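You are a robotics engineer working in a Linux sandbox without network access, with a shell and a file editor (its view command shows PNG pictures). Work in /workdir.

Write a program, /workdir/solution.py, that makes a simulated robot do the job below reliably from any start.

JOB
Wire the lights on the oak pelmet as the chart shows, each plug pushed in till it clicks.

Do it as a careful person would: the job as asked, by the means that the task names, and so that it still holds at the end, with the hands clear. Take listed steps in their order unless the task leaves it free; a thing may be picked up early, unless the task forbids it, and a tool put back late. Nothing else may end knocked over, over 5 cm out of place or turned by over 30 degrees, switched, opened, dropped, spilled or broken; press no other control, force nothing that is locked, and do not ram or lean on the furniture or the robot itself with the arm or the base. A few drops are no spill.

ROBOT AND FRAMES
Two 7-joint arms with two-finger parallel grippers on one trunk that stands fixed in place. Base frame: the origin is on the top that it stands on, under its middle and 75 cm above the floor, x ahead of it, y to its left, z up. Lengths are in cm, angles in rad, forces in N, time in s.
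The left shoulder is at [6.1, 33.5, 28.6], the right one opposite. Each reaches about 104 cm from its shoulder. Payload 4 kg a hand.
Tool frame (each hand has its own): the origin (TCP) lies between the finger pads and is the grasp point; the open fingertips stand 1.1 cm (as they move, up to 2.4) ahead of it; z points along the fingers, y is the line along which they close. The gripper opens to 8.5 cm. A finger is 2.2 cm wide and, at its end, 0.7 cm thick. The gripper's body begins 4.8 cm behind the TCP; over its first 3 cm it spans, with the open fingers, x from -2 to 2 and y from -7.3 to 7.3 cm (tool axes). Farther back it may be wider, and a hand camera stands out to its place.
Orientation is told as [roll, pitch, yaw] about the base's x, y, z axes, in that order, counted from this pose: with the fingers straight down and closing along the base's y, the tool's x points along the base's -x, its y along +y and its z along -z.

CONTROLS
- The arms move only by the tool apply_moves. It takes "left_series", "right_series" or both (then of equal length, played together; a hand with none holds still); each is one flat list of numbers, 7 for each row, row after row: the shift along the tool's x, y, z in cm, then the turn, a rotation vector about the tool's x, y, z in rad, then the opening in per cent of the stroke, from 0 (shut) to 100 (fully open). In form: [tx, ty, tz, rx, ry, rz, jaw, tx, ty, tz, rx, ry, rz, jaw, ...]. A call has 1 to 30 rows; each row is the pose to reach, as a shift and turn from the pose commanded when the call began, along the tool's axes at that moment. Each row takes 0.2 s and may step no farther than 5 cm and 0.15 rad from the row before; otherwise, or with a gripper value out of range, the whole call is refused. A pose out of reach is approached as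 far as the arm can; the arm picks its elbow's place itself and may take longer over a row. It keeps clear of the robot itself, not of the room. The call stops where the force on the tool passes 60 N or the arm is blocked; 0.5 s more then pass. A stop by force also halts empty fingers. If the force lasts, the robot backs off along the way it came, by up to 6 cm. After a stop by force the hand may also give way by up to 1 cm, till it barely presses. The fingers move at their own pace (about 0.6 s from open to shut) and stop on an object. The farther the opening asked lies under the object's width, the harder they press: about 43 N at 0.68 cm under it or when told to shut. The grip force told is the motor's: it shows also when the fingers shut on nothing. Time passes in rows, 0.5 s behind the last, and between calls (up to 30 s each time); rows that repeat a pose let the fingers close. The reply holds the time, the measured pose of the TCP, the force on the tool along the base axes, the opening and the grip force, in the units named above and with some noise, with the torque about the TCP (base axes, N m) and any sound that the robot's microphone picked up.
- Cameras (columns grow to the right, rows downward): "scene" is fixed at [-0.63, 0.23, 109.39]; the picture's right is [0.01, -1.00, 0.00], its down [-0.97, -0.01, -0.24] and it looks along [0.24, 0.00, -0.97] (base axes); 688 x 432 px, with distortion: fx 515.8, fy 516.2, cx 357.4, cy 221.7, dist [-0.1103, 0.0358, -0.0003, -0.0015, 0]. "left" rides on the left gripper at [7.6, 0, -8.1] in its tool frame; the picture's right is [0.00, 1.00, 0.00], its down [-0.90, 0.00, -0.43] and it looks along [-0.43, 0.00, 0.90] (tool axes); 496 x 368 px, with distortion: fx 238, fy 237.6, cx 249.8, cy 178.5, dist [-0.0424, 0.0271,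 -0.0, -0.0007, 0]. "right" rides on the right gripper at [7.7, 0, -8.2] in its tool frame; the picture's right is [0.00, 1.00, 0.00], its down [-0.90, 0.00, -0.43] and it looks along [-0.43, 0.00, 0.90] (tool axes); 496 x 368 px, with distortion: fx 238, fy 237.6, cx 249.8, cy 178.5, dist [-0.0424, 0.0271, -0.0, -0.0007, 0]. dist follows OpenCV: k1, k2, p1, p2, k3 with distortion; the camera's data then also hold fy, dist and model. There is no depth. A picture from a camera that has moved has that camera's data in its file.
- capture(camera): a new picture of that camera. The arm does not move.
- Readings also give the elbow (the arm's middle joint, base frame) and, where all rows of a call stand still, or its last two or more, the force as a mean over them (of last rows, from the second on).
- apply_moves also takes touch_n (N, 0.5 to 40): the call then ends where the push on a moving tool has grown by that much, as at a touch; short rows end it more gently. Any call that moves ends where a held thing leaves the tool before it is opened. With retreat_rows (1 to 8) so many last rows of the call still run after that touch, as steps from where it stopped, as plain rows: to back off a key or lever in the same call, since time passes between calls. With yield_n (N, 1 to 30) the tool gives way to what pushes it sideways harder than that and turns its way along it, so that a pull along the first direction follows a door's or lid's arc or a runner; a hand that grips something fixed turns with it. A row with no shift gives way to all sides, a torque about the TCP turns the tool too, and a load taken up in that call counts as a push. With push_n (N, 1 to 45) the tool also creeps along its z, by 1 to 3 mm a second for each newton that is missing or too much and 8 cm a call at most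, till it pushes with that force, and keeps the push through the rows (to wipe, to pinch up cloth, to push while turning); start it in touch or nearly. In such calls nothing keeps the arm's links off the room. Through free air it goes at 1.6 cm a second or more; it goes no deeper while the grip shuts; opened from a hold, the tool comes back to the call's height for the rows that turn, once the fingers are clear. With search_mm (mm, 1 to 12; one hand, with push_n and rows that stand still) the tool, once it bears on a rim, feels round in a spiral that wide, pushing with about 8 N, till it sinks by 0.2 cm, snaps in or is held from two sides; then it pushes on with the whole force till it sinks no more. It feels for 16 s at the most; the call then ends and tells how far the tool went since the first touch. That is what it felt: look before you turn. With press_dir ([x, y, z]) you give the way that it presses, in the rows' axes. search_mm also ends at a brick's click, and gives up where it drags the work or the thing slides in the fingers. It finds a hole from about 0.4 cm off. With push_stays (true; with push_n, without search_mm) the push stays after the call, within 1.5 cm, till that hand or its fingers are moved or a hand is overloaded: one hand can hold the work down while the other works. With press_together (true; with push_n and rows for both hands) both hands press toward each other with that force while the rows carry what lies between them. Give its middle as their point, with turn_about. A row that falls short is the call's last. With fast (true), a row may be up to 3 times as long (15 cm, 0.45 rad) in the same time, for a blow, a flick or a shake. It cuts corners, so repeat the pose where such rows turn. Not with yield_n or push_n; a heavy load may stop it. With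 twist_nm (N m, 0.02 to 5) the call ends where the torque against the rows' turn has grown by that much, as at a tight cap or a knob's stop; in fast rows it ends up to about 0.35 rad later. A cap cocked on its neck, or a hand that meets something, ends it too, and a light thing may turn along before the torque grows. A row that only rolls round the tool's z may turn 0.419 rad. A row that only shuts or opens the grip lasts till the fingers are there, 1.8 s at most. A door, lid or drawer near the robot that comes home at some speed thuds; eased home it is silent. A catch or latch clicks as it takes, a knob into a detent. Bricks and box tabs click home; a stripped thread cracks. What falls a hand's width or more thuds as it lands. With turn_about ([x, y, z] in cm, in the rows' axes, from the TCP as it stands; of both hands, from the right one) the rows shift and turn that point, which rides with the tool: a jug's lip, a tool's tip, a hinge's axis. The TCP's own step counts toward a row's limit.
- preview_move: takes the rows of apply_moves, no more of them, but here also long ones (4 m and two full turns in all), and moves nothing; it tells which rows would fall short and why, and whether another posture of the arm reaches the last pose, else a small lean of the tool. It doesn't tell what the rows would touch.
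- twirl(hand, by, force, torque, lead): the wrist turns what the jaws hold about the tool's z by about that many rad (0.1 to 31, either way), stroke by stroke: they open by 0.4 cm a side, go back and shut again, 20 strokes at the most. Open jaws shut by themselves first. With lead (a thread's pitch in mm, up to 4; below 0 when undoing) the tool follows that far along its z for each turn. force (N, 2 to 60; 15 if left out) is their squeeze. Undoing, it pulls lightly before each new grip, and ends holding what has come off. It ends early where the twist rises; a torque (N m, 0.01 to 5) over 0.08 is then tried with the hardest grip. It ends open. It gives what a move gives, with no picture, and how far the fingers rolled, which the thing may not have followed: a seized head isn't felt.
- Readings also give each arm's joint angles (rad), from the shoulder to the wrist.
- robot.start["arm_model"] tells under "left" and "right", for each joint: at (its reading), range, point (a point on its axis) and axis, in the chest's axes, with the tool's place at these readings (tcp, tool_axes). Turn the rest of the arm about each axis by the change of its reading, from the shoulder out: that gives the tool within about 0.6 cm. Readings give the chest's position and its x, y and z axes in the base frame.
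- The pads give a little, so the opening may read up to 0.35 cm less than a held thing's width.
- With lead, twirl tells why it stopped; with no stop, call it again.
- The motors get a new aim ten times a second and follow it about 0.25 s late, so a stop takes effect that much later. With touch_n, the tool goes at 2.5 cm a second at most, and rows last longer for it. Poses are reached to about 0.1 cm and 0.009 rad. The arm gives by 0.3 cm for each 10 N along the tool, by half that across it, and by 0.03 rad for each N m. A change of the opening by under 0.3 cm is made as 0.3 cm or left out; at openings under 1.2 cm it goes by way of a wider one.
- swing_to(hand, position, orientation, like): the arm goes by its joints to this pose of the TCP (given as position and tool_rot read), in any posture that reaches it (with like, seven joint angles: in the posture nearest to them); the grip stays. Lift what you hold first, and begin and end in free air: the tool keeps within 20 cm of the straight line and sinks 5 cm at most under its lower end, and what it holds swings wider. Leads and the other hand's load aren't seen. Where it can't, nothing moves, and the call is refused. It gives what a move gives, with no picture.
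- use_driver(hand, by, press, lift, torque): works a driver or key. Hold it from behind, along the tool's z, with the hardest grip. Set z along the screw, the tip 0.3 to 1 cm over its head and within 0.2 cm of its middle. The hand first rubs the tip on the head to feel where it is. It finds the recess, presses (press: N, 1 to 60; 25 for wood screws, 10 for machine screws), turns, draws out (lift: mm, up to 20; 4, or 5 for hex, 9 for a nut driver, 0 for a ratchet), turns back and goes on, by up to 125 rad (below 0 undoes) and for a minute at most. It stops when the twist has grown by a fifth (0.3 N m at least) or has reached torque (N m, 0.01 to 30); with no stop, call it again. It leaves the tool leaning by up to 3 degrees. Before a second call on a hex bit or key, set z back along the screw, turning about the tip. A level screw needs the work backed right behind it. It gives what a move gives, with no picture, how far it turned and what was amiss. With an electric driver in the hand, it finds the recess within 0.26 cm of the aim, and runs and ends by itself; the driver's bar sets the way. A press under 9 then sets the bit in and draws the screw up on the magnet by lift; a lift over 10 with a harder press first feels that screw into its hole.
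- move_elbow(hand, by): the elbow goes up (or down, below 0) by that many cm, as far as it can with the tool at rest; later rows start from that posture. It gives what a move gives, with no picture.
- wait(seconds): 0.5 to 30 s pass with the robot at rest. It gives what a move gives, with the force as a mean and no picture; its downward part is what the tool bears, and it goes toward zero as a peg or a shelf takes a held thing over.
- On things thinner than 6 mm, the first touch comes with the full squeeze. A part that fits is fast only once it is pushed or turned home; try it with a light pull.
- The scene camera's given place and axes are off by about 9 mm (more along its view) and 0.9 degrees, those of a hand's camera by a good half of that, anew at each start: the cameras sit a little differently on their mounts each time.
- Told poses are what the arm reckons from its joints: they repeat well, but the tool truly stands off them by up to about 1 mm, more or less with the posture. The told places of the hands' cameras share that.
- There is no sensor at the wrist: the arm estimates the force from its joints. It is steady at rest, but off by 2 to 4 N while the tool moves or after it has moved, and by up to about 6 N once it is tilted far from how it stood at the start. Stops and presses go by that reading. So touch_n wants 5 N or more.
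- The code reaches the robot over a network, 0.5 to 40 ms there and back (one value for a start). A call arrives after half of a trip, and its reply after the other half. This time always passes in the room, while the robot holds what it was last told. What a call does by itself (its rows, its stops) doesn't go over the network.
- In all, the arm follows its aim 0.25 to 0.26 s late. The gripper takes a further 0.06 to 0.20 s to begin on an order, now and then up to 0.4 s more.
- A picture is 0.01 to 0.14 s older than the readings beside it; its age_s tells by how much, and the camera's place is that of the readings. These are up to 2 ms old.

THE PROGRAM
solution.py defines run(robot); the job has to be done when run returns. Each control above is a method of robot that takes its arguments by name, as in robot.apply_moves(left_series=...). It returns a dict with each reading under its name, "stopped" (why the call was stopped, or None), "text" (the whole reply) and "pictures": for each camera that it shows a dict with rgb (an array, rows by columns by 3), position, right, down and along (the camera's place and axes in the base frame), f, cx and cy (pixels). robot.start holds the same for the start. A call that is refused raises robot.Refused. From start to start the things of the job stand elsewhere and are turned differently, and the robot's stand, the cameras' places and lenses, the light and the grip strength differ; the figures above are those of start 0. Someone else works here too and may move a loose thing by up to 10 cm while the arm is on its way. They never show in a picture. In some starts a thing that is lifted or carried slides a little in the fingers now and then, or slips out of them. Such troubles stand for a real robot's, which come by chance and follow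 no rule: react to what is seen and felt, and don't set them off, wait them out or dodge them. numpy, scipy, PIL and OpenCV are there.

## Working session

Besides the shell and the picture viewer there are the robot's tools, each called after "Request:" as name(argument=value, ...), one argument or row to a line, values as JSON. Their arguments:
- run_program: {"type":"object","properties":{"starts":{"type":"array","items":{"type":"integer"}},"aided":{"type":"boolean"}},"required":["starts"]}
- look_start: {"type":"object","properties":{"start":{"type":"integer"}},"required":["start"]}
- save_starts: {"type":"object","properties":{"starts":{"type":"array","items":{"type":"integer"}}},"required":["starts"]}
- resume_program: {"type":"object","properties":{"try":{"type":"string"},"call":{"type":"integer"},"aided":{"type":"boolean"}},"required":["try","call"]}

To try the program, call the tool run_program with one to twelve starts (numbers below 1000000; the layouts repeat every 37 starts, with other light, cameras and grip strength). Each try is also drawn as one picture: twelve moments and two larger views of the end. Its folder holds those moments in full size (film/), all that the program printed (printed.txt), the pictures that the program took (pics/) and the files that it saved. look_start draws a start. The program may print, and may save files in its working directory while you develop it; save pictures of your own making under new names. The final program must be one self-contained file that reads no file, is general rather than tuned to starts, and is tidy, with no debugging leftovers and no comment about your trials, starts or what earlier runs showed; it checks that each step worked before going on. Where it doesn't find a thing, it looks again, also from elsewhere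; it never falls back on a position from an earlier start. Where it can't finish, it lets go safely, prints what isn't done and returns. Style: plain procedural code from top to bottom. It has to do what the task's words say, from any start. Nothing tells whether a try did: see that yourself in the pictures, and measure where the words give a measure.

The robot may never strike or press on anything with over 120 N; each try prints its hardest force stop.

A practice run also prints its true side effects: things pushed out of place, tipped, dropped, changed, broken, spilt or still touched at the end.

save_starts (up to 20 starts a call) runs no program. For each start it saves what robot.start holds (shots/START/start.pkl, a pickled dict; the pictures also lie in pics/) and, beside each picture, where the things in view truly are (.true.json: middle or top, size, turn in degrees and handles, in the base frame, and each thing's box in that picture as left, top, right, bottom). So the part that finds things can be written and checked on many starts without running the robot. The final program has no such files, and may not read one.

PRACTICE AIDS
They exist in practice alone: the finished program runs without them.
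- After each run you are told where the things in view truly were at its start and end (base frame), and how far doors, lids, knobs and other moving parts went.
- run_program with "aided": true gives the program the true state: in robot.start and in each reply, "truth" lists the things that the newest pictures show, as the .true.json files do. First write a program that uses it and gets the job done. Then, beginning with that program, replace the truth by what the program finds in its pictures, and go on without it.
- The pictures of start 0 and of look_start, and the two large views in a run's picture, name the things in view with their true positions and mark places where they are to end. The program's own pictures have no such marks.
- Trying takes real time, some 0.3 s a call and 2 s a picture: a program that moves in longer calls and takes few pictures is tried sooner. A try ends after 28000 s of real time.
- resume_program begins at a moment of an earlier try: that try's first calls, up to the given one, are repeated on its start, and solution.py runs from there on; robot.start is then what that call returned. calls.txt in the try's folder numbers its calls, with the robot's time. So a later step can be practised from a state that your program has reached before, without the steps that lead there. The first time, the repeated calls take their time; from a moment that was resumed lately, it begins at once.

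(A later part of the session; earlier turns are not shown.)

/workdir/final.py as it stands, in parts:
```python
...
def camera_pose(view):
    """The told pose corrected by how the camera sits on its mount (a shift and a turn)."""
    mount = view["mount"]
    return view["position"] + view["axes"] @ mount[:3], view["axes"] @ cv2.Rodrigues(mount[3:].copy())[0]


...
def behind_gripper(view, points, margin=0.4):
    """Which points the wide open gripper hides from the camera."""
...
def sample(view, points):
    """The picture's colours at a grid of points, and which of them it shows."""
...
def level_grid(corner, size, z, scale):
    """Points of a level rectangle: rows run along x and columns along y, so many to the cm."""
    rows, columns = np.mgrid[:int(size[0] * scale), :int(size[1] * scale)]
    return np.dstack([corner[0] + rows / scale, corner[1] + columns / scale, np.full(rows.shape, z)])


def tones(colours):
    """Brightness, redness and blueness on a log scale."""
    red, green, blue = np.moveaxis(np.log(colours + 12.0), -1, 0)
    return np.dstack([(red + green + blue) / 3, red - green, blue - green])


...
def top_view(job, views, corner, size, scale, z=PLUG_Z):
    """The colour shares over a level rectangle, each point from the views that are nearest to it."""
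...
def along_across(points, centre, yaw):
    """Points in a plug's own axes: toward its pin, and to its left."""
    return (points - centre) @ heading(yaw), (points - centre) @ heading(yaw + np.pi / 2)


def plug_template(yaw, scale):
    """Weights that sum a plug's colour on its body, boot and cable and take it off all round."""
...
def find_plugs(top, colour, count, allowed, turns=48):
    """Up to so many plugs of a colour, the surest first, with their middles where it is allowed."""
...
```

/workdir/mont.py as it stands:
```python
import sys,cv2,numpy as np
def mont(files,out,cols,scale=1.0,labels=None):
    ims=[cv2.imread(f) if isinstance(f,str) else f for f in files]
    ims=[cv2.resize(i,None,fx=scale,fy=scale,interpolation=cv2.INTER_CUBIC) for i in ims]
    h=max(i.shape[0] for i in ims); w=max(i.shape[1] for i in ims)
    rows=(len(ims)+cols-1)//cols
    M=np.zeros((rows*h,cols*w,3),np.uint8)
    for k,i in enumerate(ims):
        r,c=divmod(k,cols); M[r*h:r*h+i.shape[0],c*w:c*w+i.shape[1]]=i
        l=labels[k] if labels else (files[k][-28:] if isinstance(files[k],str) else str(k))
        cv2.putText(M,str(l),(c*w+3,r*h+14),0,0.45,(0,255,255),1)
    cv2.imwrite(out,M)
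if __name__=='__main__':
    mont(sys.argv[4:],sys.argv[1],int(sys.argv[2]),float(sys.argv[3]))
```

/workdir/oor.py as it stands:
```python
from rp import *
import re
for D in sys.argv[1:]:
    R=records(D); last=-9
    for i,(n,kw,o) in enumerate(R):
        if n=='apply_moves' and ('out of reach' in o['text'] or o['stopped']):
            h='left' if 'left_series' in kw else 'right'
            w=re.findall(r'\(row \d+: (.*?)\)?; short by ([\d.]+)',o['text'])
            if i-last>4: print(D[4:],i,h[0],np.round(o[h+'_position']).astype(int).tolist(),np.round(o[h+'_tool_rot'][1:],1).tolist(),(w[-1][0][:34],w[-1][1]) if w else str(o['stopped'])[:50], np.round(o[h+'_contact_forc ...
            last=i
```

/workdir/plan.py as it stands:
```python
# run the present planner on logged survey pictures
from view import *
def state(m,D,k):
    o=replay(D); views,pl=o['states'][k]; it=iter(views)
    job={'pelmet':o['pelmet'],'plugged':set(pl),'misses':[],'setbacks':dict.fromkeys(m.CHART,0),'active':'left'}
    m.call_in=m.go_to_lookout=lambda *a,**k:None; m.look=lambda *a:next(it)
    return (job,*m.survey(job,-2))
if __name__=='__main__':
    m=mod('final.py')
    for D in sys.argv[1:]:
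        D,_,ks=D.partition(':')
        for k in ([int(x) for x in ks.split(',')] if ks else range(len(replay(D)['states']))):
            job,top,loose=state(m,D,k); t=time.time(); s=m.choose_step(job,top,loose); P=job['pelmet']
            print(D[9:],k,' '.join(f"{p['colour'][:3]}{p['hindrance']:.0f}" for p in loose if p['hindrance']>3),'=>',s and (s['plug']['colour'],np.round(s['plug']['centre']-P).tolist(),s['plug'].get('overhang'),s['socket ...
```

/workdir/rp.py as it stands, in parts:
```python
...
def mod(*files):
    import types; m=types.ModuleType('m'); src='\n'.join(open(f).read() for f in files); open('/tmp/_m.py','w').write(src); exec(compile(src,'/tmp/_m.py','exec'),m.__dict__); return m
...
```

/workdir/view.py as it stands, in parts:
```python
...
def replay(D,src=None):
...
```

Request:
run_program(
  starts=[4,5,7,9,11,13,14,19],
  aided=true,
)

```text
start 4: the program ran to its end; ended at 657 s after 423 calls; force stops 0; side effects: none; picture: runs/013_start4/film.png
truly, at the start (base frame, cm): black lead middle [30.1, 38.4, 0.7]; black plug middle [35.0, 32.4, 0.7], turned -92.0 degrees; red lead middle [17.5, 23.9, 0.3]; red plug middle [24.6, 29.0, 0.7], turned -82.0 degrees; red plug middle [25.8, 21.0, 0.7], turned -82.0 degrees; white lead middle [15.4, 2.5, 0.4]; white plug middle [24.8, 9.3, 0.7], turned -94.0 degrees; white plug middle [23.7, -5.6, 0.7], turned -94.0 degrees; blue lead middle [19.8, -4.4, 0.3]; blue plug middle [31.8, -0.6, 0.7], turned -114.0 degrees; blue plug middle [24.8, -16.0, 0.7], turned -114.0 degrees; yellow lead middle [27.5, -22.0, 0.3]; yellow plug middle [35.1, -17.6, 0.7], turned -88.0 degrees; yellow plug middle [35.4, -25.6, 0.7], turned -88.0 degrees; wiring chart middle [62.4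, 34.5, 12.1], turned -90.0 degrees; note clip middle [42.6, -35.0, 3.4], turned -90.0 degrees
truly, at the end (base frame, cm): black lead middle [31.3, 38.6, 1.5]; black plug middle [38.1, 34.3, 3.1], turned -90.0 degrees; red lead middle [30.6, 12.7, 1.7]; red plug middle [38.1, 17.5, 3.1], turned -90.0 degrees; red plug middle [38.1, 7.7, 3.1], turned -90.0 degrees; white lead middle [32.5, 21.0, 2.6]; white plug middle [38.1, 30.7, 3.1], turned -15.0 degrees; white plug middle [38.1, 11.1, 3.1], turned -91.0 degrees; blue lead middle [32.1, -13.2, 1.3]; blue plug middle [37.9, 0.9, 3.2], turned -91.0 degrees; blue plug middle [38.1, -27.5, 3.1], turned -91.0 degrees; yellow lead middle [36.4, -0.8, 4.5]; yellow plug middle [38.0, 4.2, 3.1], turned -88.0 degrees; yellow plug middle [38.0, -5.5, 3.1], turned -90.0 degrees; coin cup middle [32.1, -50.9, 2.7], turned -89.0 degrees; coin cup middle [23.5, -50.9, 2.7], turned -90.0 degrees
DIN l; S1 r; L1 r; SIN l^; caught; white aside r!; white aside r; swing True; swing True; rolled; DOUT l; S2 r; L2 l; L3 l^; high; S3 l!; S3 r; left: set()

start 5: the program ran to its end; ended at 661 s after 425 calls; force stops 0; side effects: none; picture: runs/013_start5/film.png
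truly, at the start (base frame, cm): black lead middle [24.2, 34.0, 0.7]; black plug middle [27.6, 27.8, 0.7], turned -91.0 degrees; red lead middle [12.5, 20.9, 0.3]; red plug middle [20.6, 24.1, 0.7], turned -96.0 degrees; red plug middle [19.8, 16.1, 0.7], turned -96.0 degrees; white lead middle [18.6, 12.8, 0.3]; white plug middle [29.8, 15.7, 0.7], turned -115.0 degrees; white plug middle [23.4, 2.2, 0.7], turned -115.0 degrees; blue lead middle [17.3, -12.5, 0.3]; blue plug middle [28.4, -6.4, 0.7], turned -103.0 degrees; yellow lead middle [18.5, -34.5, 0.3]; yellow plug middle [24.9, -28.6, 0.7], turned -75.0 degrees; yellow plug middle [27.0, -36.3, 0.7], turned -75.0 degrees; sealant gun middle [67.5, -9.0, 12.6], turned -180.0 degrees; wiring chart middle [57.4, 29.5, 12.1], turned -90.0 degrees; note clip middle [37.6, -40.0, 3.4], turned -90.0 degrees
truly, at the end (base frame, cm): black lead middle [26.3, 33.7, 1.6]; black plug middle [33.1, 29.3, 3.1], turned -90.0 degrees; red lead middle [25.8, 7.1, 1.5]; red plug middle [33.1, 12.5, 3.2], turned -90.0 degrees; red plug middle [33.1, 2.7, 3.1], turned -90.0 degrees; white lead middle [25.0, 15.8, 1.7]; white plug middle [33.1, 25.7, 3.1], turned -90.0 degrees; white plug middle [33.0, 6.1, 3.1], turned -90.0 degrees; blue lead middle [27.0, -18.3, 1.5]; blue plug middle [33.0, -4.1, 3.1], turned -90.0 degrees; blue plug middle [33.1, -32.5, 3.1], turned -90.0 degrees; yellow lead middle [25.8, -5.7, 1.5]; yellow plug middle [33.1, -0.7, 3.1], turned -90.0 degrees; yellow plug middle [33.1, -10.5, 3.1], turned -90.0 degrees; brass edge pull middle [35.9, -55.7, 2.3], turned -90.0 degrees; coin cup middle [27.1, -55.9, 2.7], turned -89.0 degrees
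DIN l; S2 r^; L2 l; white aside l; S1 l^; red aside r; swing True; swing True; L1 l; SIN l; white cable l; DOUT l; L3 r^; S3 l; left: set()

start 7: the program ran to its end; ended at 797 s after 527 calls; force stops 0; side effects: none; picture: runs/013_start7/film.png
truly, at the start (base frame, cm): black lead middle [23.3, 34.0, 0.7]; black plug middle [24.5, 27.2, 0.7], turned -92.0 degrees; red lead middle [11.5, 21.3, 0.3]; red plug middle [20.0, 23.3, 0.7], turned -103.0 degrees; red plug middle [18.2, 15.6, 0.7], turned -103.0 degrees; white lead middle [14.7, -2.6, 0.4]; white plug middle [26.2, -0.6, 0.7], turned -121.0 degrees; white plug middle [18.6, -13.6, 0.7], turned -121.0 degrees; blue lead middle [13.4, -12.8, 0.3]; blue plug middle [25.3, -8.6, 0.7], turned -113.0 degrees; blue plug middle [18.6, -24.3, 0.7], turned -113.0 degrees; yellow lead middle [19.2, -26.4, 0.3]; yellow plug middle [25.2, -20.1, 0.7], turned -71.0 degrees; yellow plug middle [27.8, -27.7, 0.7], turned -71.0 degrees; wiring chart middle [56.3, 29.5, 12.1], turned -93.0 degrees; note clip middle [37.6, -40.0, 3.4], turned -90.0 degrees
truly, at the end (base frame, cm): black lead middle [26.3, 33.7, 1.6]; black plug middle [33.1, 29.3, 3.1], turned -90.0 degrees; red lead middle [25.6, 7.6, 1.8]; red plug middle [33.1, 12.5, 3.1], turned -90.0 degrees; red plug middle [33.1, 2.7, 3.1], turned -90.0 degrees; white lead middle [25.3, 16.0, 1.5]; white plug middle [33.1, 25.7, 3.1], turned -90.0 degrees; white plug middle [33.1, 6.1, 3.1], turned -90.0 degrees; blue lead middle [26.9, -18.3, 1.5]; blue plug middle [33.1, -4.1, 3.1], turned -90.0 degrees; blue plug middle [33.1, -32.5, 3.1], turned -91.0 degrees; yellow lead middle [25.7, -5.6, 1.5]; yellow plug middle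 [33.1, -0.7, 3.1], turned -90.0 degrees; yellow plug middle [33.0, -10.5, 3.1], turned -90.0 degrees; brass edge pull middle [35.9, -55.7, 2.3], turned -90.0 degrees; coin cup middle [27.1, -55.9, 2.7], turned -89.0 degrees
(r0.2 t0.0); off; off; DIN l; S1 r; L1 r; DOUT r^; SIN r; S2 r^; L2 l; L3 r^; S3 l; empty DIMMER IN; unseen; DIN l!; (r2.3 t0.2); caught; DIN r!; POP; empty DIMMER IN; DIN l; unseen; DIN l!; unseen; DIN l!; unseen; DIN r!; again; unseen; DIN r!; left: {'DIMMER IN'}

start 9: the program ran to its end; ended at 584 s after 354 calls; force stops 0; side effects: none; picture: runs/013_start9/film.png
truly, at the start (base frame, cm): black lead middle [29.5, 43.9, 0.7]; black plug middle [33.4, 37.7, 0.7], turned -91.0 degrees; red lead middle [17.4, 36.8, 0.3]; red plug middle [26.2, 36.2, 0.7], turned -121.0 degrees; red plug middle [22.0, 29.3, 0.7], turned -121.0 degrees; white lead middle [21.8, 1.7, 0.3]; white plug middle [27.6, 11.8, 0.7], turned -70.0 degrees; white plug middle [32.7, -2.4, 0.7], turned -70.0 degrees; blue lead middle [21.5, -3.3, 0.4]; blue plug middle [32.4, 3.2, 0.7], turned -102.0 degrees; blue plug middle [29.0, -13.5, 0.7], turned -102.0 degrees; yellow lead middle [20.6, -20.8, 0.3]; yellow plug middle [28.5, -17.0, 0.7], turned -92.0 degrees; yellow plug middle [28.2, -25.0, 0.7], turned -92.0 degrees; wiring chart middle [63.4, 40.1, 12.1], turned -91.0 degrees; note clip middle [42.6, -30.0, 3.4], turned -90.0 degrees
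truly, at the end (base frame, cm): black lead middle [31.3, 43.7, 1.6]; black plug middle [38.1, 39.3, 3.2], turned -90.0 degrees; red lead middle [30.5, 17.6, 2.1]; red plug middle [38.1, 22.5, 3.1], turned -90.0 degrees; red plug middle [38.1, 12.7, 3.1], turned -90.0 degrees; white lead middle [33.3, 28.2, 3.0]; white plug middle [38.1, 35.7, 3.1], turned 90.0 degrees; white plug middle [38.1, 16.1, 3.1], turned -91.0 degrees; blue lead middle [31.8, -8.3, 1.5]; blue plug middle [38.0, 5.9, 3.1], turned -90.0 degrees; blue plug middle [38.1, -22.5, 3.1], turned -91.0 degrees; yellow lead middle [30.6, 4.4, 1.6]; yellow plug middle [38.1, 9.3, 3.1], turned -90.0 degrees; yellow plug middle [38.0, -0.5, 3.1], turned -90.0 degrees; cash drawer case middle [33.9, -66.5, 3.0], turned -90.0 degrees; coin cup middle [32.1, -45.9, 2.7], turned -89.0 degrees
DIN l; S1 r; L1 l; SIN l^; DOUT l; S2 r^; L2 r; L3 r^; S3 l; left: set()

start 11: the program ran to its end; ended at 580 s after 361 calls; force stops 0; side effects: none; picture: runs/013_start11/film.png
truly, at the start (base frame, cm): black lead middle [23.5, 35.6, 0.7]; black plug middle [25.4, 29.7, 0.7], turned -94.0 degrees; red lead middle [12.5, 12.2, 0.3]; red plug middle [20.1, 7.9, 0.7], turned -92.0 degrees; white lead middle [15.6, 6.9, 0.3]; white plug middle [27.1, 11.5, 0.7], turned -123.0 degrees; white plug middle [19.0, -1.2, 0.7], turned -123.0 degrees; blue lead middle [17.2, -11.4, 0.3]; blue plug middle [29.8, -10.6, 0.7], turned -129.0 degrees; blue plug middle [19.2, -23.9, 0.7], turned -129.0 degrees; yellow lead middle [20.2, -24.8, 0.3]; yellow plug middle [27.7, -20.3, 0.7], turned -86.0 degrees; yellow plug middle [28.2, -28.3, 0.7], turned -86.0 degrees; wiring chart middle [56.6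, 29.8, 12.1], turned -90.0 degrees; sealant gun middle [67.5, -9.0, 12.6], turned 180.0 degrees; note clip middle [37.6, -40.0, 3.4], turned -90.0 degrees
truly, at the end (base frame, cm): black lead middle [26.3, 33.7, 1.6]; black plug middle [33.1, 29.3, 3.1], turned -90.0 degrees; red lead middle [25.7, 7.6, 1.5]; red plug middle [33.1, 12.5, 3.1], turned -90.0 degrees; red plug middle [33.1, 2.7, 3.1], turned -90.0 degrees; white lead middle [26.1, 14.4, 1.8]; white plug middle [33.1, 25.7, 3.1], turned -90.0 degrees; white plug middle [33.1, 6.1, 3.1], turned -90.0 degrees; blue lead middle [27.0, -18.3, 1.5]; blue plug middle [33.1, -4.1, 3.1], turned -90.0 degrees; blue plug middle [33.1, -32.5, 3.1], turned -91.0 degrees; yellow lead middle [25.8, -5.5, 1.4]; yellow plug middle [33.1, -0.7, 3.1], turned -90.0 degrees; yellow plug middle [33.1, -10.5, 3.1], turned -90.0 degrees; coin cup middle [27.1, -55.9, 2.7], turned -89.0 degrees; brass edge pull middle [35.9, -55.7, 2.3], turned -90.0 degrees
DIN l; S1 r^; L1 r; SIN l^; DOUT r; S2 r^; L2 l; L3 r^; S3 l; left: set()

start 13: the program ran to its end; ended at 528 s after 350 calls; force stops 0; side effects: none; picture: runs/013_start13/film.png
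truly, at the start (base frame, cm): black lead middle [24.2, 34.9, 0.7]; black plug middle [27.7, 29.9, 0.7], turned -85.0 degrees; red lead middle [17.0, 20.1, 0.3]; red plug middle [24.1, 25.2, 0.7], turned -82.0 degrees; red plug middle [25.2, 17.2, 0.7], turned -82.0 degrees; white lead middle [10.4, -7.3, 0.3]; white plug middle [18.2, 1.3, 0.7], turned -82.0 degrees; white plug middle [20.2, -13.6, 0.7], turned -82.0 degrees; blue lead middle [19.3, -23.7, 0.3]; blue plug middle [28.0, -14.5, 0.7], turned -85.0 degrees; blue plug middle [29.2, -31.4, 0.7], turned -86.0 degrees; yellow lead middle [16.5, -29.3, 0.4]; yellow plug middle [25.2, -27.5, 0.7], turned -104.0 degrees; yellow plug middle [22.8, -35.0, 0.7], turned -105.0 degrees; wiring chart middle [57.4, 29.5, 12.1], turned -90.0 degrees; sealant gun middle [67.5, -9.0, 12.6], turned -180.0 degrees
truly, at the end (base frame, cm): black lead middle [26.3, 33.7, 1.5]; black plug middle [33.1, 29.3, 3.1], turned -90.0 degrees; red lead middle [25.5, 7.6, 1.9]; red plug middle [33.0, 12.5, 3.1], turned -90.0 degrees; red plug middle [33.1, 2.7, 3.1], turned -90.0 degrees; white lead middle [25.3, 15.9, 1.5]; white plug middle [33.1, 25.7, 3.1], turned -90.0 degrees; white plug middle [33.1, 6.1, 3.1], turned -90.0 degrees; blue lead middle [26.7, -18.3, 2.0]; blue plug middle [33.1, -4.1, 3.1], turned -90.0 degrees; blue plug middle [33.1, -32.5, 3.1], turned -90.0 degrees; yellow lead middle [25.8, -5.7, 1.6]; yellow plug middle [33.1, -0.7, 3.1], turned -90.0 degrees; yellow plug middle [33.1, -10.5, 3.1], turned -90.0 degrees; brass edge pull middle [35.9, -55.7, 2.3], turned -90.0 degrees; coin cup middle [27.1, -55.9, 2.7], turned -89.0 degrees
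DIN l; S1 r; L1 r; DOUT r^; SIN r; L2 r^; S2 l; S3 l; L3 r; left: set()

start 14: the program ran to its end; ended at 648 s after 401 calls; force stops 0; side effects: none; picture: runs/013_start14/film.png
truly, at the start (base frame, cm): black lead middle [23.9, 35.3, 0.7]; black plug middle [27.0, 30.0, 0.7], turned -90.0 degrees; red lead middle [14.0, 20.6, 0.3]; red plug middle [22.3, 23.5, 0.7], turned -97.0 degrees; red plug middle [21.2, 15.6, 0.7], turned -97.0 degrees; white lead middle [16.8, -5.7, 0.4]; white plug middle [26.0, 1.4, 0.7], turned -93.0 degrees; white plug middle [25.2, -13.6, 0.7], turned -92.0 degrees; blue lead middle [16.5, -11.5, 0.3]; blue plug middle [27.4, -4.8, 0.7], turned -98.0 degrees; blue plug middle [24.3, -21.5, 0.7], turned -102.0 degrees; yellow lead middle [16.4, -28.9, 0.3]; yellow plug middle [24.8, -26.5, 0.7], turned -102.0 degrees; yellow plug middle [23.1, -34.3, 0.7], turned -102.0 degrees; wiring chart middle [57.0, 29.2, 12.1], turned -90.0 degrees; sealant gun middle [67.5, -9.0, 12.6], turned 180.0 degrees
truly, at the end (base frame, cm): black lead middle [26.3, 33.6, 1.6]; black plug middle [33.1, 29.3, 3.1], turned -91.0 degrees; red lead middle [25.6, 7.7, 1.6]; red plug middle [33.1, 12.5, 3.1], turned -90.0 degrees; red plug middle [33.1, 2.7, 3.1], turned -90.0 degrees; white lead middle [25.2, 15.7, 1.7]; white plug middle [33.1, 25.7, 3.1], turned -91.0 degrees; white plug middle [33.1, 6.1, 3.1], turned -90.0 degrees; blue lead middle [27.2, -18.3, 1.3]; blue plug middle [33.1, -4.1, 3.1], turned -90.0 degrees; blue plug middle [33.1, -32.5, 3.1], turned -90.0 degrees; yellow lead middle [25.7, -5.5, 1.7]; yellow plug middle [33.1, -0.7, 3.1], turned -90.0 degrees; yellow plug middle [33.1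, -10.5, 3.1], turned -90.0 degrees; brass edge pull middle [35.9, -55.7, 2.3], turned -90.0 degrees; coin cup middle [27.1, -55.9, 2.7], turned -89.0 degrees
DIN l; S1 r; L1 r; SIN r^; gap 0.0; white cable r!; swing True; swing True; white aside r; swing True; swing True; DOUT l; L2 r^; S2 l; L3 r^; S3 l; left: set()

start 19: the program ran to its end; ended at 612 s after 363 calls; force stops 0; side effects: none; picture: runs/013_start19/film.png
truly, at the start (base frame, cm): black lead middle [29.7, 23.2, 0.7]; black plug middle [33.8, 16.6, 0.7], turned -92.0 degrees; red lead middle [18.6, 1.4, 0.4]; red plug middle [25.8, 6.4, 0.7], turned -82.0 degrees; red plug middle [26.8, -1.6, 0.7], turned -83.0 degrees; white lead middle [24.3, -4.5, 0.3]; white plug middle [33.1, 3.0, 0.7], turned -90.0 degrees; white plug middle [33.1, -12.0, 0.7], turned -90.0 degrees; blue lead middle [20.7, -22.1, 0.3]; blue plug middle [31.6, -15.7, 0.7], turned -102.0 degrees; blue plug middle [28.2, -32.4, 0.7], turned -102.0 degrees; yellow lead middle [20.5, -41.8, 0.3]; yellow plug middle [27.7, -36.8, 0.7], turned -83.0 degrees; yellow plug middle [28.7, -44.8, 0.7], turned -83.0 degrees; note clip middle [42.6, -50.0, 3.4], turned -90.0 degrees; note clip middle [42.6, -55.0, 3.4], turned -90.0 degrees
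truly, at the end (base frame, cm): black lead middle [31.3, 23.7, 1.5]; black plug middle [38.1, 19.3, 3.1], turned -90.0 degrees; red lead middle [30.7, -2.4, 1.5]; red plug middle [38.1, 2.5, 3.1], turned -90.0 degrees; red plug middle [38.1, -7.3, 3.1], turned -90.0 degrees; white lead middle [30.1, 5.7, 1.7]; white plug middle [38.1, 15.7, 3.1], turned -90.0 degrees; white plug middle [38.1, -3.9, 3.1], turned -90.0 degrees; blue lead middle [32.2, -28.3, 1.3]; blue plug middle [38.1, -14.1, 3.1], turned -90.0 degrees; blue plug middle [38.1, -42.5, 3.1], turned -91.0 degrees; yellow lead middle [30.7, -15.6, 1.6]; yellow plug middle [38.1, -10.7, 3.1], turned -90.0 degrees; yellow plug middle [38.1, -20.5, 3.1], turned -90.0 degrees; coin cup middle [32.1, -58.7, 2.7], turned -92.0 degrees; coin cup middle [23.5, -58.7, 2.7], turned -87.0 degrees
DIN l; S1 r^; L1 l; SIN r^; DOUT r; L2 r^; S2 l; L3 r^; S3 l; left: set()
```

```bash
cd /workdir && python3 hops.py $(ls runs | grep '^013'); python3 oor.py $(ls runs | grep '^013'); python3 view.py s 013_start4 0 15
```

```text
3 11 91 red r took R to y 2 run [4, -12] tail ([-7, 17], 72) q1 0.8 0.6 q2min 0.5
3 11 158 whi l took R to y 5 run [0, -5] tail ([-10, 13], 10) q1 -0.1 0.0 q2min 0.8
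3 11 222 yel r took L to y -2 run [4, 12] tail ([-7, -16], -72) q1 -0.7 0.3 q2min 0.6
3 11 287 blu r took R to y -33 run [7, -24] tail ([-10, 26], 67) q1 -0.2 -0.7 q2min 0.6
3 13 151 whi r took L to y 25 run [2, 29] tail ([-6, -25], -65) q1 -0.2 1.0 q2min 0.4
3 13 219 yel r took R to y -12 run [7, -12] tail ([-9, 16], 83) q1 -0.4 0.2 q2min 0.3
3 14 151 whi r took R to y 5 run [7, -21] tail ([-9, 23], 79) q1 0.3 0.5 q2min 0.6
3 14 263 yel r took R to y -11 run [7, -12] tail ([-8, 16], 79) q1 -0.3 0.2 q2min 0.3
3 14 329 blu r took R to y -34 run [7, -24] tail ([-9, 26], 60) q1 -0.0 -0.6 q2min 0.5
3 19 90 red r took R to y 2 run [8, -12] tail ([-9, 16], 85) q1 0.6 0.3 q2min 0.4
3 19 157 whi r took R to y 5 run [8, -21] tail ([-10, 24], 75) q1 0.4 0.2 q2min 0.5
3 19 221 yel r took R to y -12 run [7, -12] tail ([-9, 16], 83) q1 -0.8 -0.2 q2min 0.3
3 19 288 blu r took R to y -33 run [7, -24] tail ([-9, 26], 50) q1 -0.3 -0.7 q2min 0.3
3 4 152 whi l took R to y 5 run [5, 1] tail ([-10, 6], 106) q1 -0.1 -0.1 q2min 0.7
3 4 332 blu l took R to y -33 run [8, -26] tail ([-10, 27], 75) q1 0.3 0.9 q2min 0.5
3 5 90 yel r took L to y -2 run [4, 11] tail ([-6, -16], -71) q1 -0.6 0.4 q2min 0.5
3 5 179 red l took R to y 2 run [7, -12] tail ([-10, 16], 111) q1 -0.5 0.3 q2min 0.5
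3 5 353 blu r took R to y -33 run [7, -24] tail ([-10, 26], 68) q1 -0.1 -0.6 q2min 0.4
3 7 163 whi r took L to y 25 run [6, 24] tail ([-8, -24], -71) q1 -0.2 1.0 q2min 0.4
3 7 231 yel r took L to y -2 run [4, 12] tail ([-6, -16], -73) q1 -0.3 0.5 q2min 0.4
3 7 296 blu r took R to y -34 run [7, -24] tail ([-9, 26], 38) q1 -0.1 -0.7 q2min 0.7
3 9 152 whi l took R to y 5 run [4, 4] tail ([-8, -14], 163) q1 -0.1 -0.2 q2min 0.8
3 9 217 yel r took L to y -2 run [4, 12] tail ([-6, -16], -70) q1 -0.4 0.6 q2min 0.3
3 9 281 blu r took R to y -33 run [8, -26] tail ([-9, 27], 52) q1 0.6 -0.1 q2min 0.1
start11 158 l [29, 11, 40] [0.8, -0.0] ('joint 6 at its end (1 is at the sh', '3.1') 
start11 287 r [31, -14, 41] [0.9, -0.1] ('joint 6 at its end (1 is at the sh', '2.6') 
start13 152 r [27, -7, 43] [0.5, 0.3] ('joint 6 at its end (1 is at the sh', '1.3') 
start14 329 r [30, -7, 42] [0.9, -0.0] ('joint 6 at its end (1 is at the sh', '1.8') 
start19 288 r [33, -20, 37] [0.8, -0.0] ('joint 6 at its end (1 is at the sh', '3.4') 
start4 153 l [29, 9, 43] [0.8, 0.0] ('joint 6 at its end (1 is at the sh', '3.4') 
start4 186 r [23, 18, 5] [-0.0, -0.1] stopped in row 9 (right hand): the held thing left [1, -1, 0]
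start4 350 l [38, -27, 12] [0.3, -0.0] ('joint 4 at its end (1 is at the sh', '0.2') 
start4 365 l [25, -1, 5] [-0.0, 1.3] stopped in row 6 (left hand): the force on the too [8, 2, 0]
start5 297 l [26, 17, 2] [-0.0, -0.3] stopped in row 9 (left hand): the force on the too [1, -2, 3]
start5 353 r [30, -9, 41] [0.9, -0.0] ('joint 6 at its end (1 is at the sh', '2.6') 
start7 164 r [24, -5, 43] [0.5, 0.4] ('joint 6 at its end (1 is at the sh', '2.8') 
start7 296 r [29, -10, 43] [0.9, -0.0] ('joint 6 at its end (1 is at the sh', '3.8') 
start7 393 r [40, 31, 12] [0.0, 0.0] ('joint 4 at its end (1 is at the sh', '1.1') 
start7 400 r [32, 29, 5] [0.1, -0.0] stopped in row 1 (right hand): the force on the to [-1, 0, 2]
start7 491 r [39, 30, 14] [0.0, 0.2] ('joint 4 at its end (1 is at the sh', '0.9') 
start7 514 r [39, 31, 13] [-0.0, 0.1] ('joint 4 at its end (1 is at the sh', '2.2') 
start9 152 l [31, 11, 40] [0.8, 0.0] ('joint 6 at its end (1 is at the sh', '2.9') 
```

View /workdir/v/a.png

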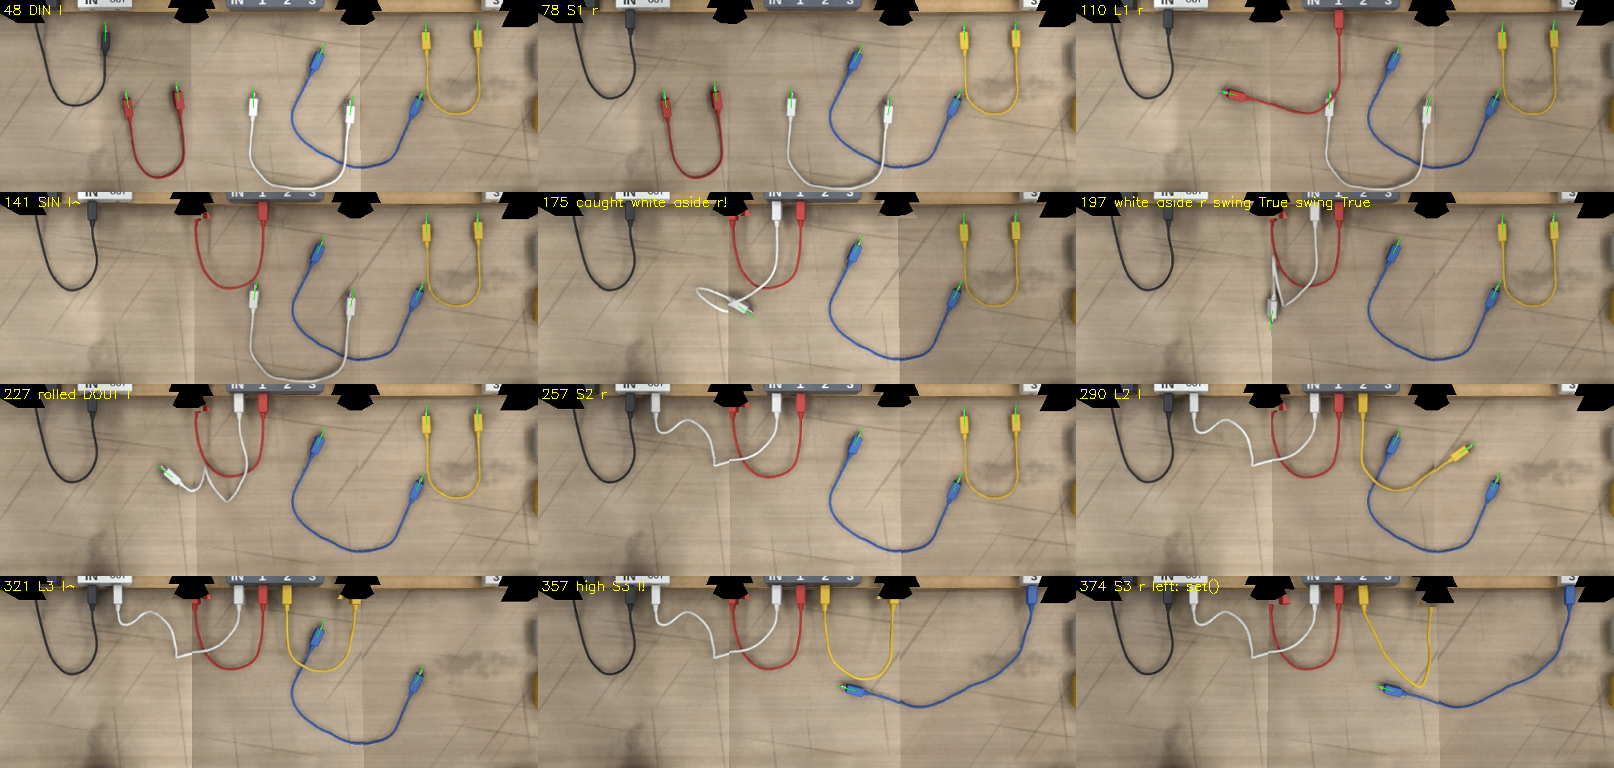

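```bash
cd /workdir && python3 - <<'E'
from view import *
ims=[];lab=[]
for D,ks in (('013_start14',range(3,9)),('013_start5',range(0,12))):
    S=replay(D)['surveys']
    for k in ks: ims.append(S[k][1]); lab.append(f'{D[9:]}.{k} {S[k][0]} {S[k][2][:50]}')
mont(ims,'v/a.png',3,0.75,lab)
E
python3 plan.py 013_start14:3,4,5 013_start5:1,3,4,5,6,7,8
```

```text
14 3 whi31 => ('white', [-9.0, -15.0], None, 'SPLITTER IN', 'r', np.float64(0.15), 5, 0.5, np.float64(17.5), [-14.0, 28.0]) 0.7s
14 4 whi3 => ('white', [-15.0, 29.0], 5, None, 'r', np.float64(0.3), 1, 0.0, 0, [-11.0, 25.0]) 1.1s
14 5 whi3 => ('white', [-15.0, 28.0], None, None, 'r', np.float64(0.15), 1, 0.0, 0, [-7.0, 21.0]) 0.5s
5 1  => ('yellow', [-10.0, -30.0], None, 'SPLITTER 2', 'r', np.float64(0.22), 5, 0.5, np.float64(6.2), [-10.0, -15.0]) 1.0s
5 3 blu3 => ('white', [-11.0, 1.0], None, None, 'l', np.float64(0.0), 1, 0.0, 0, [-14.0, -1.0]) 0.1s
5 4 blu3 => ('red', [-15.0, 15.0], None, 'SPLITTER 1', 'l', np.float64(0.15), 5, 0.5, np.float64(9.7), [-14.0, 15.0]) 0.9s
5 5 blu3 => ('red', [-16.0, 18.0], None, None, 'r', np.float64(0.08), 1, 0.0, 0, [-13.0, 13.0]) 0.1s
5 6 blu3 => ('red', [-12.0, 13.0], None, 'LAMP 1', 'l', np.float64(0.0), 1, 0.0, 0.0, [-6.0, 12.0]) 0.1s
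5 7 blu3 whi29 => ('white', [-14.0, -1.0], None, 'SPLITTER IN', 'l', np.float64(0.0), 1, 0.0, np.float64(13.9), [-6.0, 5.0]) 0.7s
5 8 blu3 whi29 => ('white', [-4.0, 15.0], 5, None, 'l', np.float64(0.0), 1, 0.0, 0, [-7.0, 19.0]) 0.5s
```

View /workdir/v/a.png

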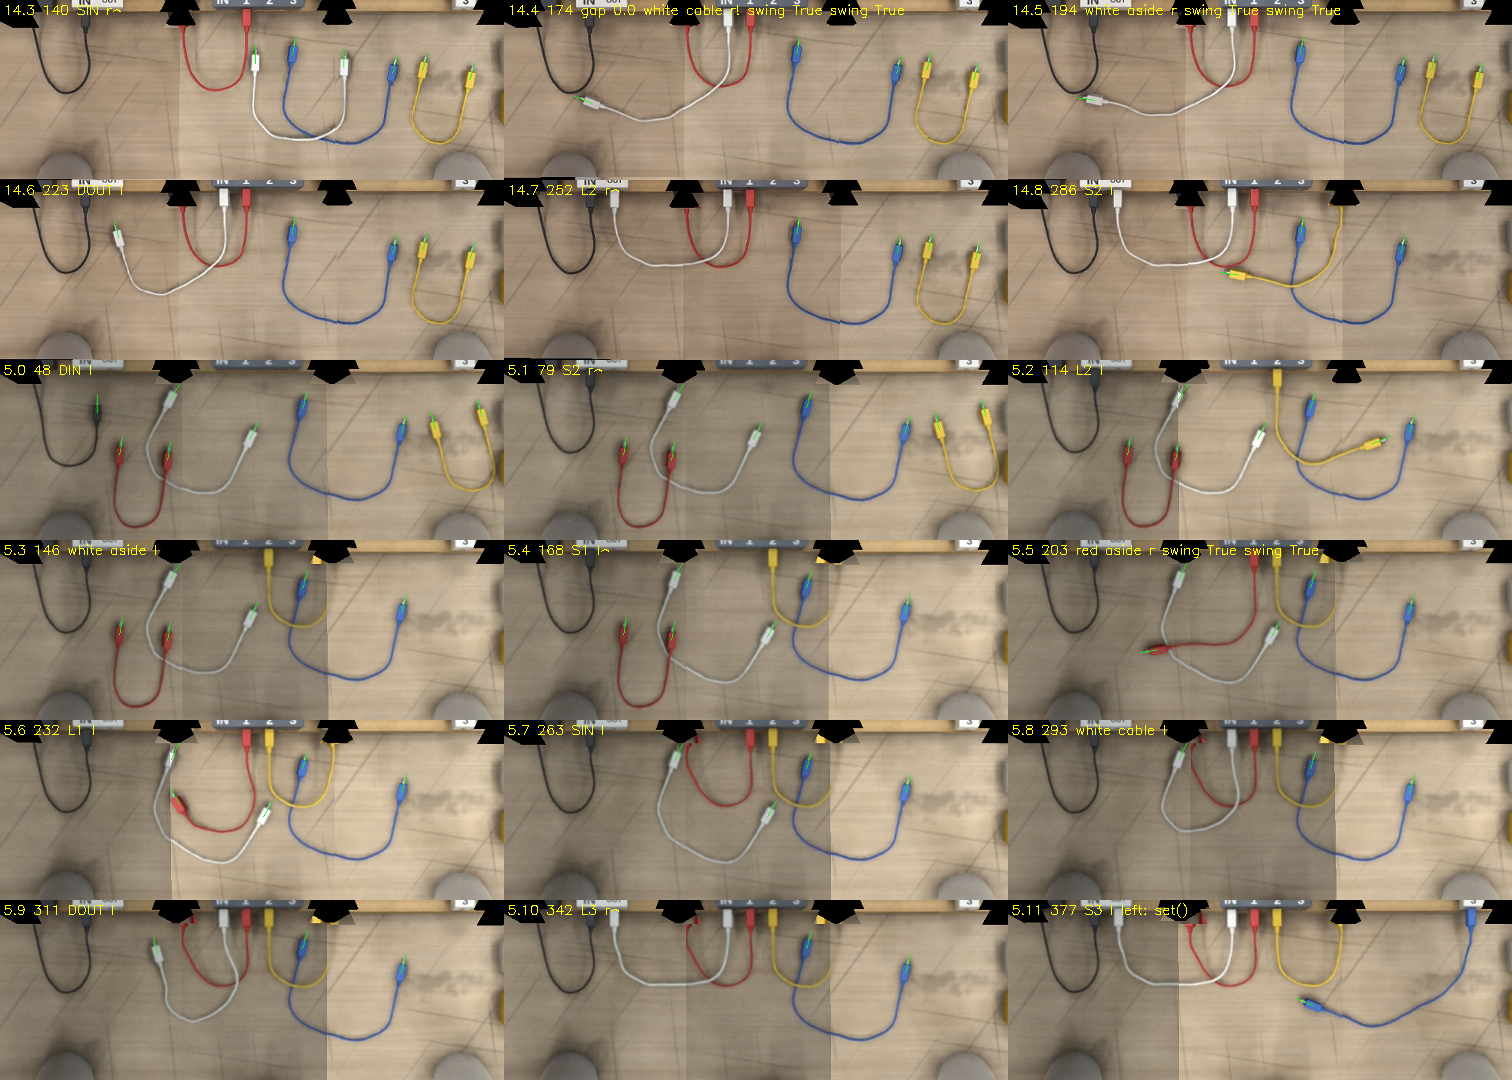

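```bash
cd /workdir && python3 - <<'E'
from view import *
o=replay('013_start7'); print(o['ev'][-22:])
m=mod('final.py'); P=o['pelmet']; ims=[];lab=[]
job={'pelmet':P}
for i,v in o['views'].items():
    if v['hand']=='left' and abs(v['tcp'][1]-P[1]-28.3)<0.6 and v['tcp'][2]<16 and abs(v['tcp'][0]-P[0]+2)<0.6 and len(ims)<15:
        place=P+[0,28.3]
        top=m.top_view(job,[v],place-[12,7],(12,14),14,m.SOCKET_Z+m.PLUG_Z)
        near=np.all(abs(top['points']-place+[1.9,0])<[1.2,.5],axis=-1)
        f=m.find_plugs(top,'black',1,near)
        sc=cv2.filter2D(top['shares']['black'],-1,m.plug_template(0,14),borderType=cv2.BORDER_CONSTANT)[near].max()
        c,_=m.sample(v,m.level_grid(place-[12,7],(12,14),3.75,14))
        ims+=[c.astype(np.uint8)[::-1,::-1,::-1].copy(),cv2.cvtColor((255*top['shares']['black']).astype(np.uint8)[::-1,::-1],cv2.COLOR_GRAY2BGR)]; lab+=[f'{i} {sc:.2f}',str(f and np.round(f[0]['yaw'],2))]
mont(ims,'v/a.png',8,1,lab)
E
```

```text
[(279, 'L2 l'), (314, 'L3 r^'), (345, 'S3 l'), (371, 'empty DIMMER IN'), (383, 'unseen'), (383, 'DIN l!'), (396, '(r2.3 t0.2)'), (400, 'caught'), (404, 'DIN r!'), (404, 'POP'), (457, 'empty DIMMER IN'), (457, 'DIN l'), (469, 'unseen'), (469, 'DIN l!'), (482, 'unseen'), (482, 'DIN l!'), (495, 'unseen'), (495, 'DIN r!'), (503, 'again'), (517, 'unseen'), (517, 'DIN r!'), (527, "left: {'DIMMER IN'}")]
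```

View /workdir/v/a.png

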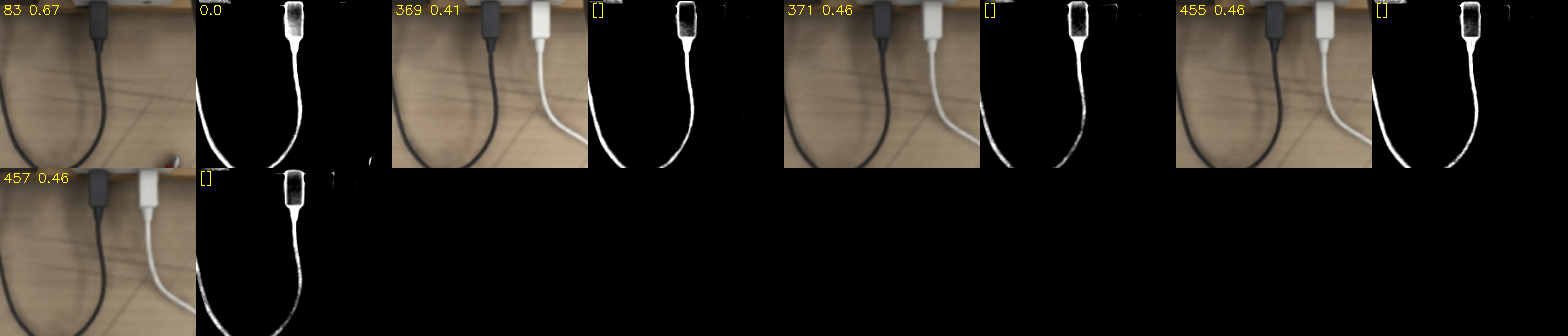

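```bash
cd /workdir && cat > tone.py <<'E'
from view import *
m=mod('final.py'); rows=[]
for D in sys.argv[1:]:
    o=replay(D); P=o['pelmet']; 
    for i,v in o['views'].items():
        if i<45: continue
        for t in v['truth']:
            if not t['name'].endswith('plug') or t['tilt']<80: continue
            c=np.array(t['centre']); top=c+[0,0,.6]
            eye=m.camera_pose(v)[0]
            if (eye[2]-top[2])/np.linalg.norm(eye-top)<0.75 or m.behind_gripper(v,top,1.5): continue
            g=m.level_grid(c[:2]-[12 if c[2]>2 else 8,7],(12 if c[2]>2 else 16,14),top[2],6)
            col,seen=m.sample(v,g); seen&=~m.behind_gripper(v,g)&(g[...,0]<P[0])
            u,w=m.along_across(g[...,:2],c[:2],np.radians(t['yaw']+90)); k=(abs(u)<.8)&(abs(w)<.3)&seen
            if k.sum()<15 or seen.sum()<2000: continue
            T=m.tones(col); med=np.median(T[seen],axis=0)
            rows.append((D,t['name'].split()[0],c[2]>2,*(np.median(T[k],axis=0)-med),*med))
pickle.dump(rows,open('/tmp/tones.pkl','wb'))
for c in m.CHART:
    a=np.array([r[3:] for r in rows if r[1]==c]); print(c,len(a),*[f'{n} {np.percentile(a[:,k],[1,10,50,90,99]).round(2).tolist()}' for k,n in enumerate('LRB')])
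a=np.array([r[6:] for r in rows]); print('wood',*[f'{n} {np.percentile(a[:,k],[1,10,50,90,99]).round(2).tolist()}' for k,n in enumerate('LRB')])
im=np.full((500,900,3),128,np.uint8); COL={'black':(0,0,0),'white':(255,255,255),'red':(0,0,220),'yellow':(0,220,240),'blue':(220,80,0)}
for r in rows:
    cv2.circle(im,(int(225+200*r[4]),int(300-200*r[5])),1,COL[r[1]],-1); cv2.circle(im,(int(675+150*r[3]),int(300-200*r[5])),1,COL[r[1]],-1)
for x in (225,675): cv2.line(im,(x,0),(x,500),(90,90,90))
cv2.line(im,(0,300),(900,300),(90,90,90)); cv2.imwrite('v/a.png',im)
E
python3 tone.py $(ls runs | grep '^01[123]')
```

```text
black 74 L [-0.72, -0.63, -0.53, -0.42, -0.39] R [-0.14, -0.13, -0.13, -0.12, -0.12] B [0.19, 0.19, 0.2, 0.2, 0.21]
red 462 L [-0.51, -0.42, -0.34, -0.27, -0.18] R [0.61, 0.65, 0.71, 0.77, 0.85] B [0.09, 0.11, 0.12, 0.13, 0.14]
white 727 L [0.11, 0.35, 0.4, 0.46, 0.52] R [-0.15, -0.11, -0.11, -0.1, 0.06] B [0.13, 0.13, 0.14, 0.15, 0.17]
yellow 547 L [-0.19, -0.06, 0.0, 0.06, 0.11] R [-0.04, 0.04, 0.05, 0.06, 0.06] B [-0.89, -0.76, -0.7, -0.64, -0.6]
blue 966 L [-0.37, -0.29, -0.23, -0.17, -0.09] R [-0.52, -0.48, -0.45, -0.42, -0.39] B [0.58, 0.59, 0.62, 0.64, 0.67]
wood L [4.81, 4.93, 5.06, 5.16, 5.25] R [0.06, 0.08, 0.11, 0.14, 0.15] B [-0.22, -0.19, -0.15, -0.12, -0.1]
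```

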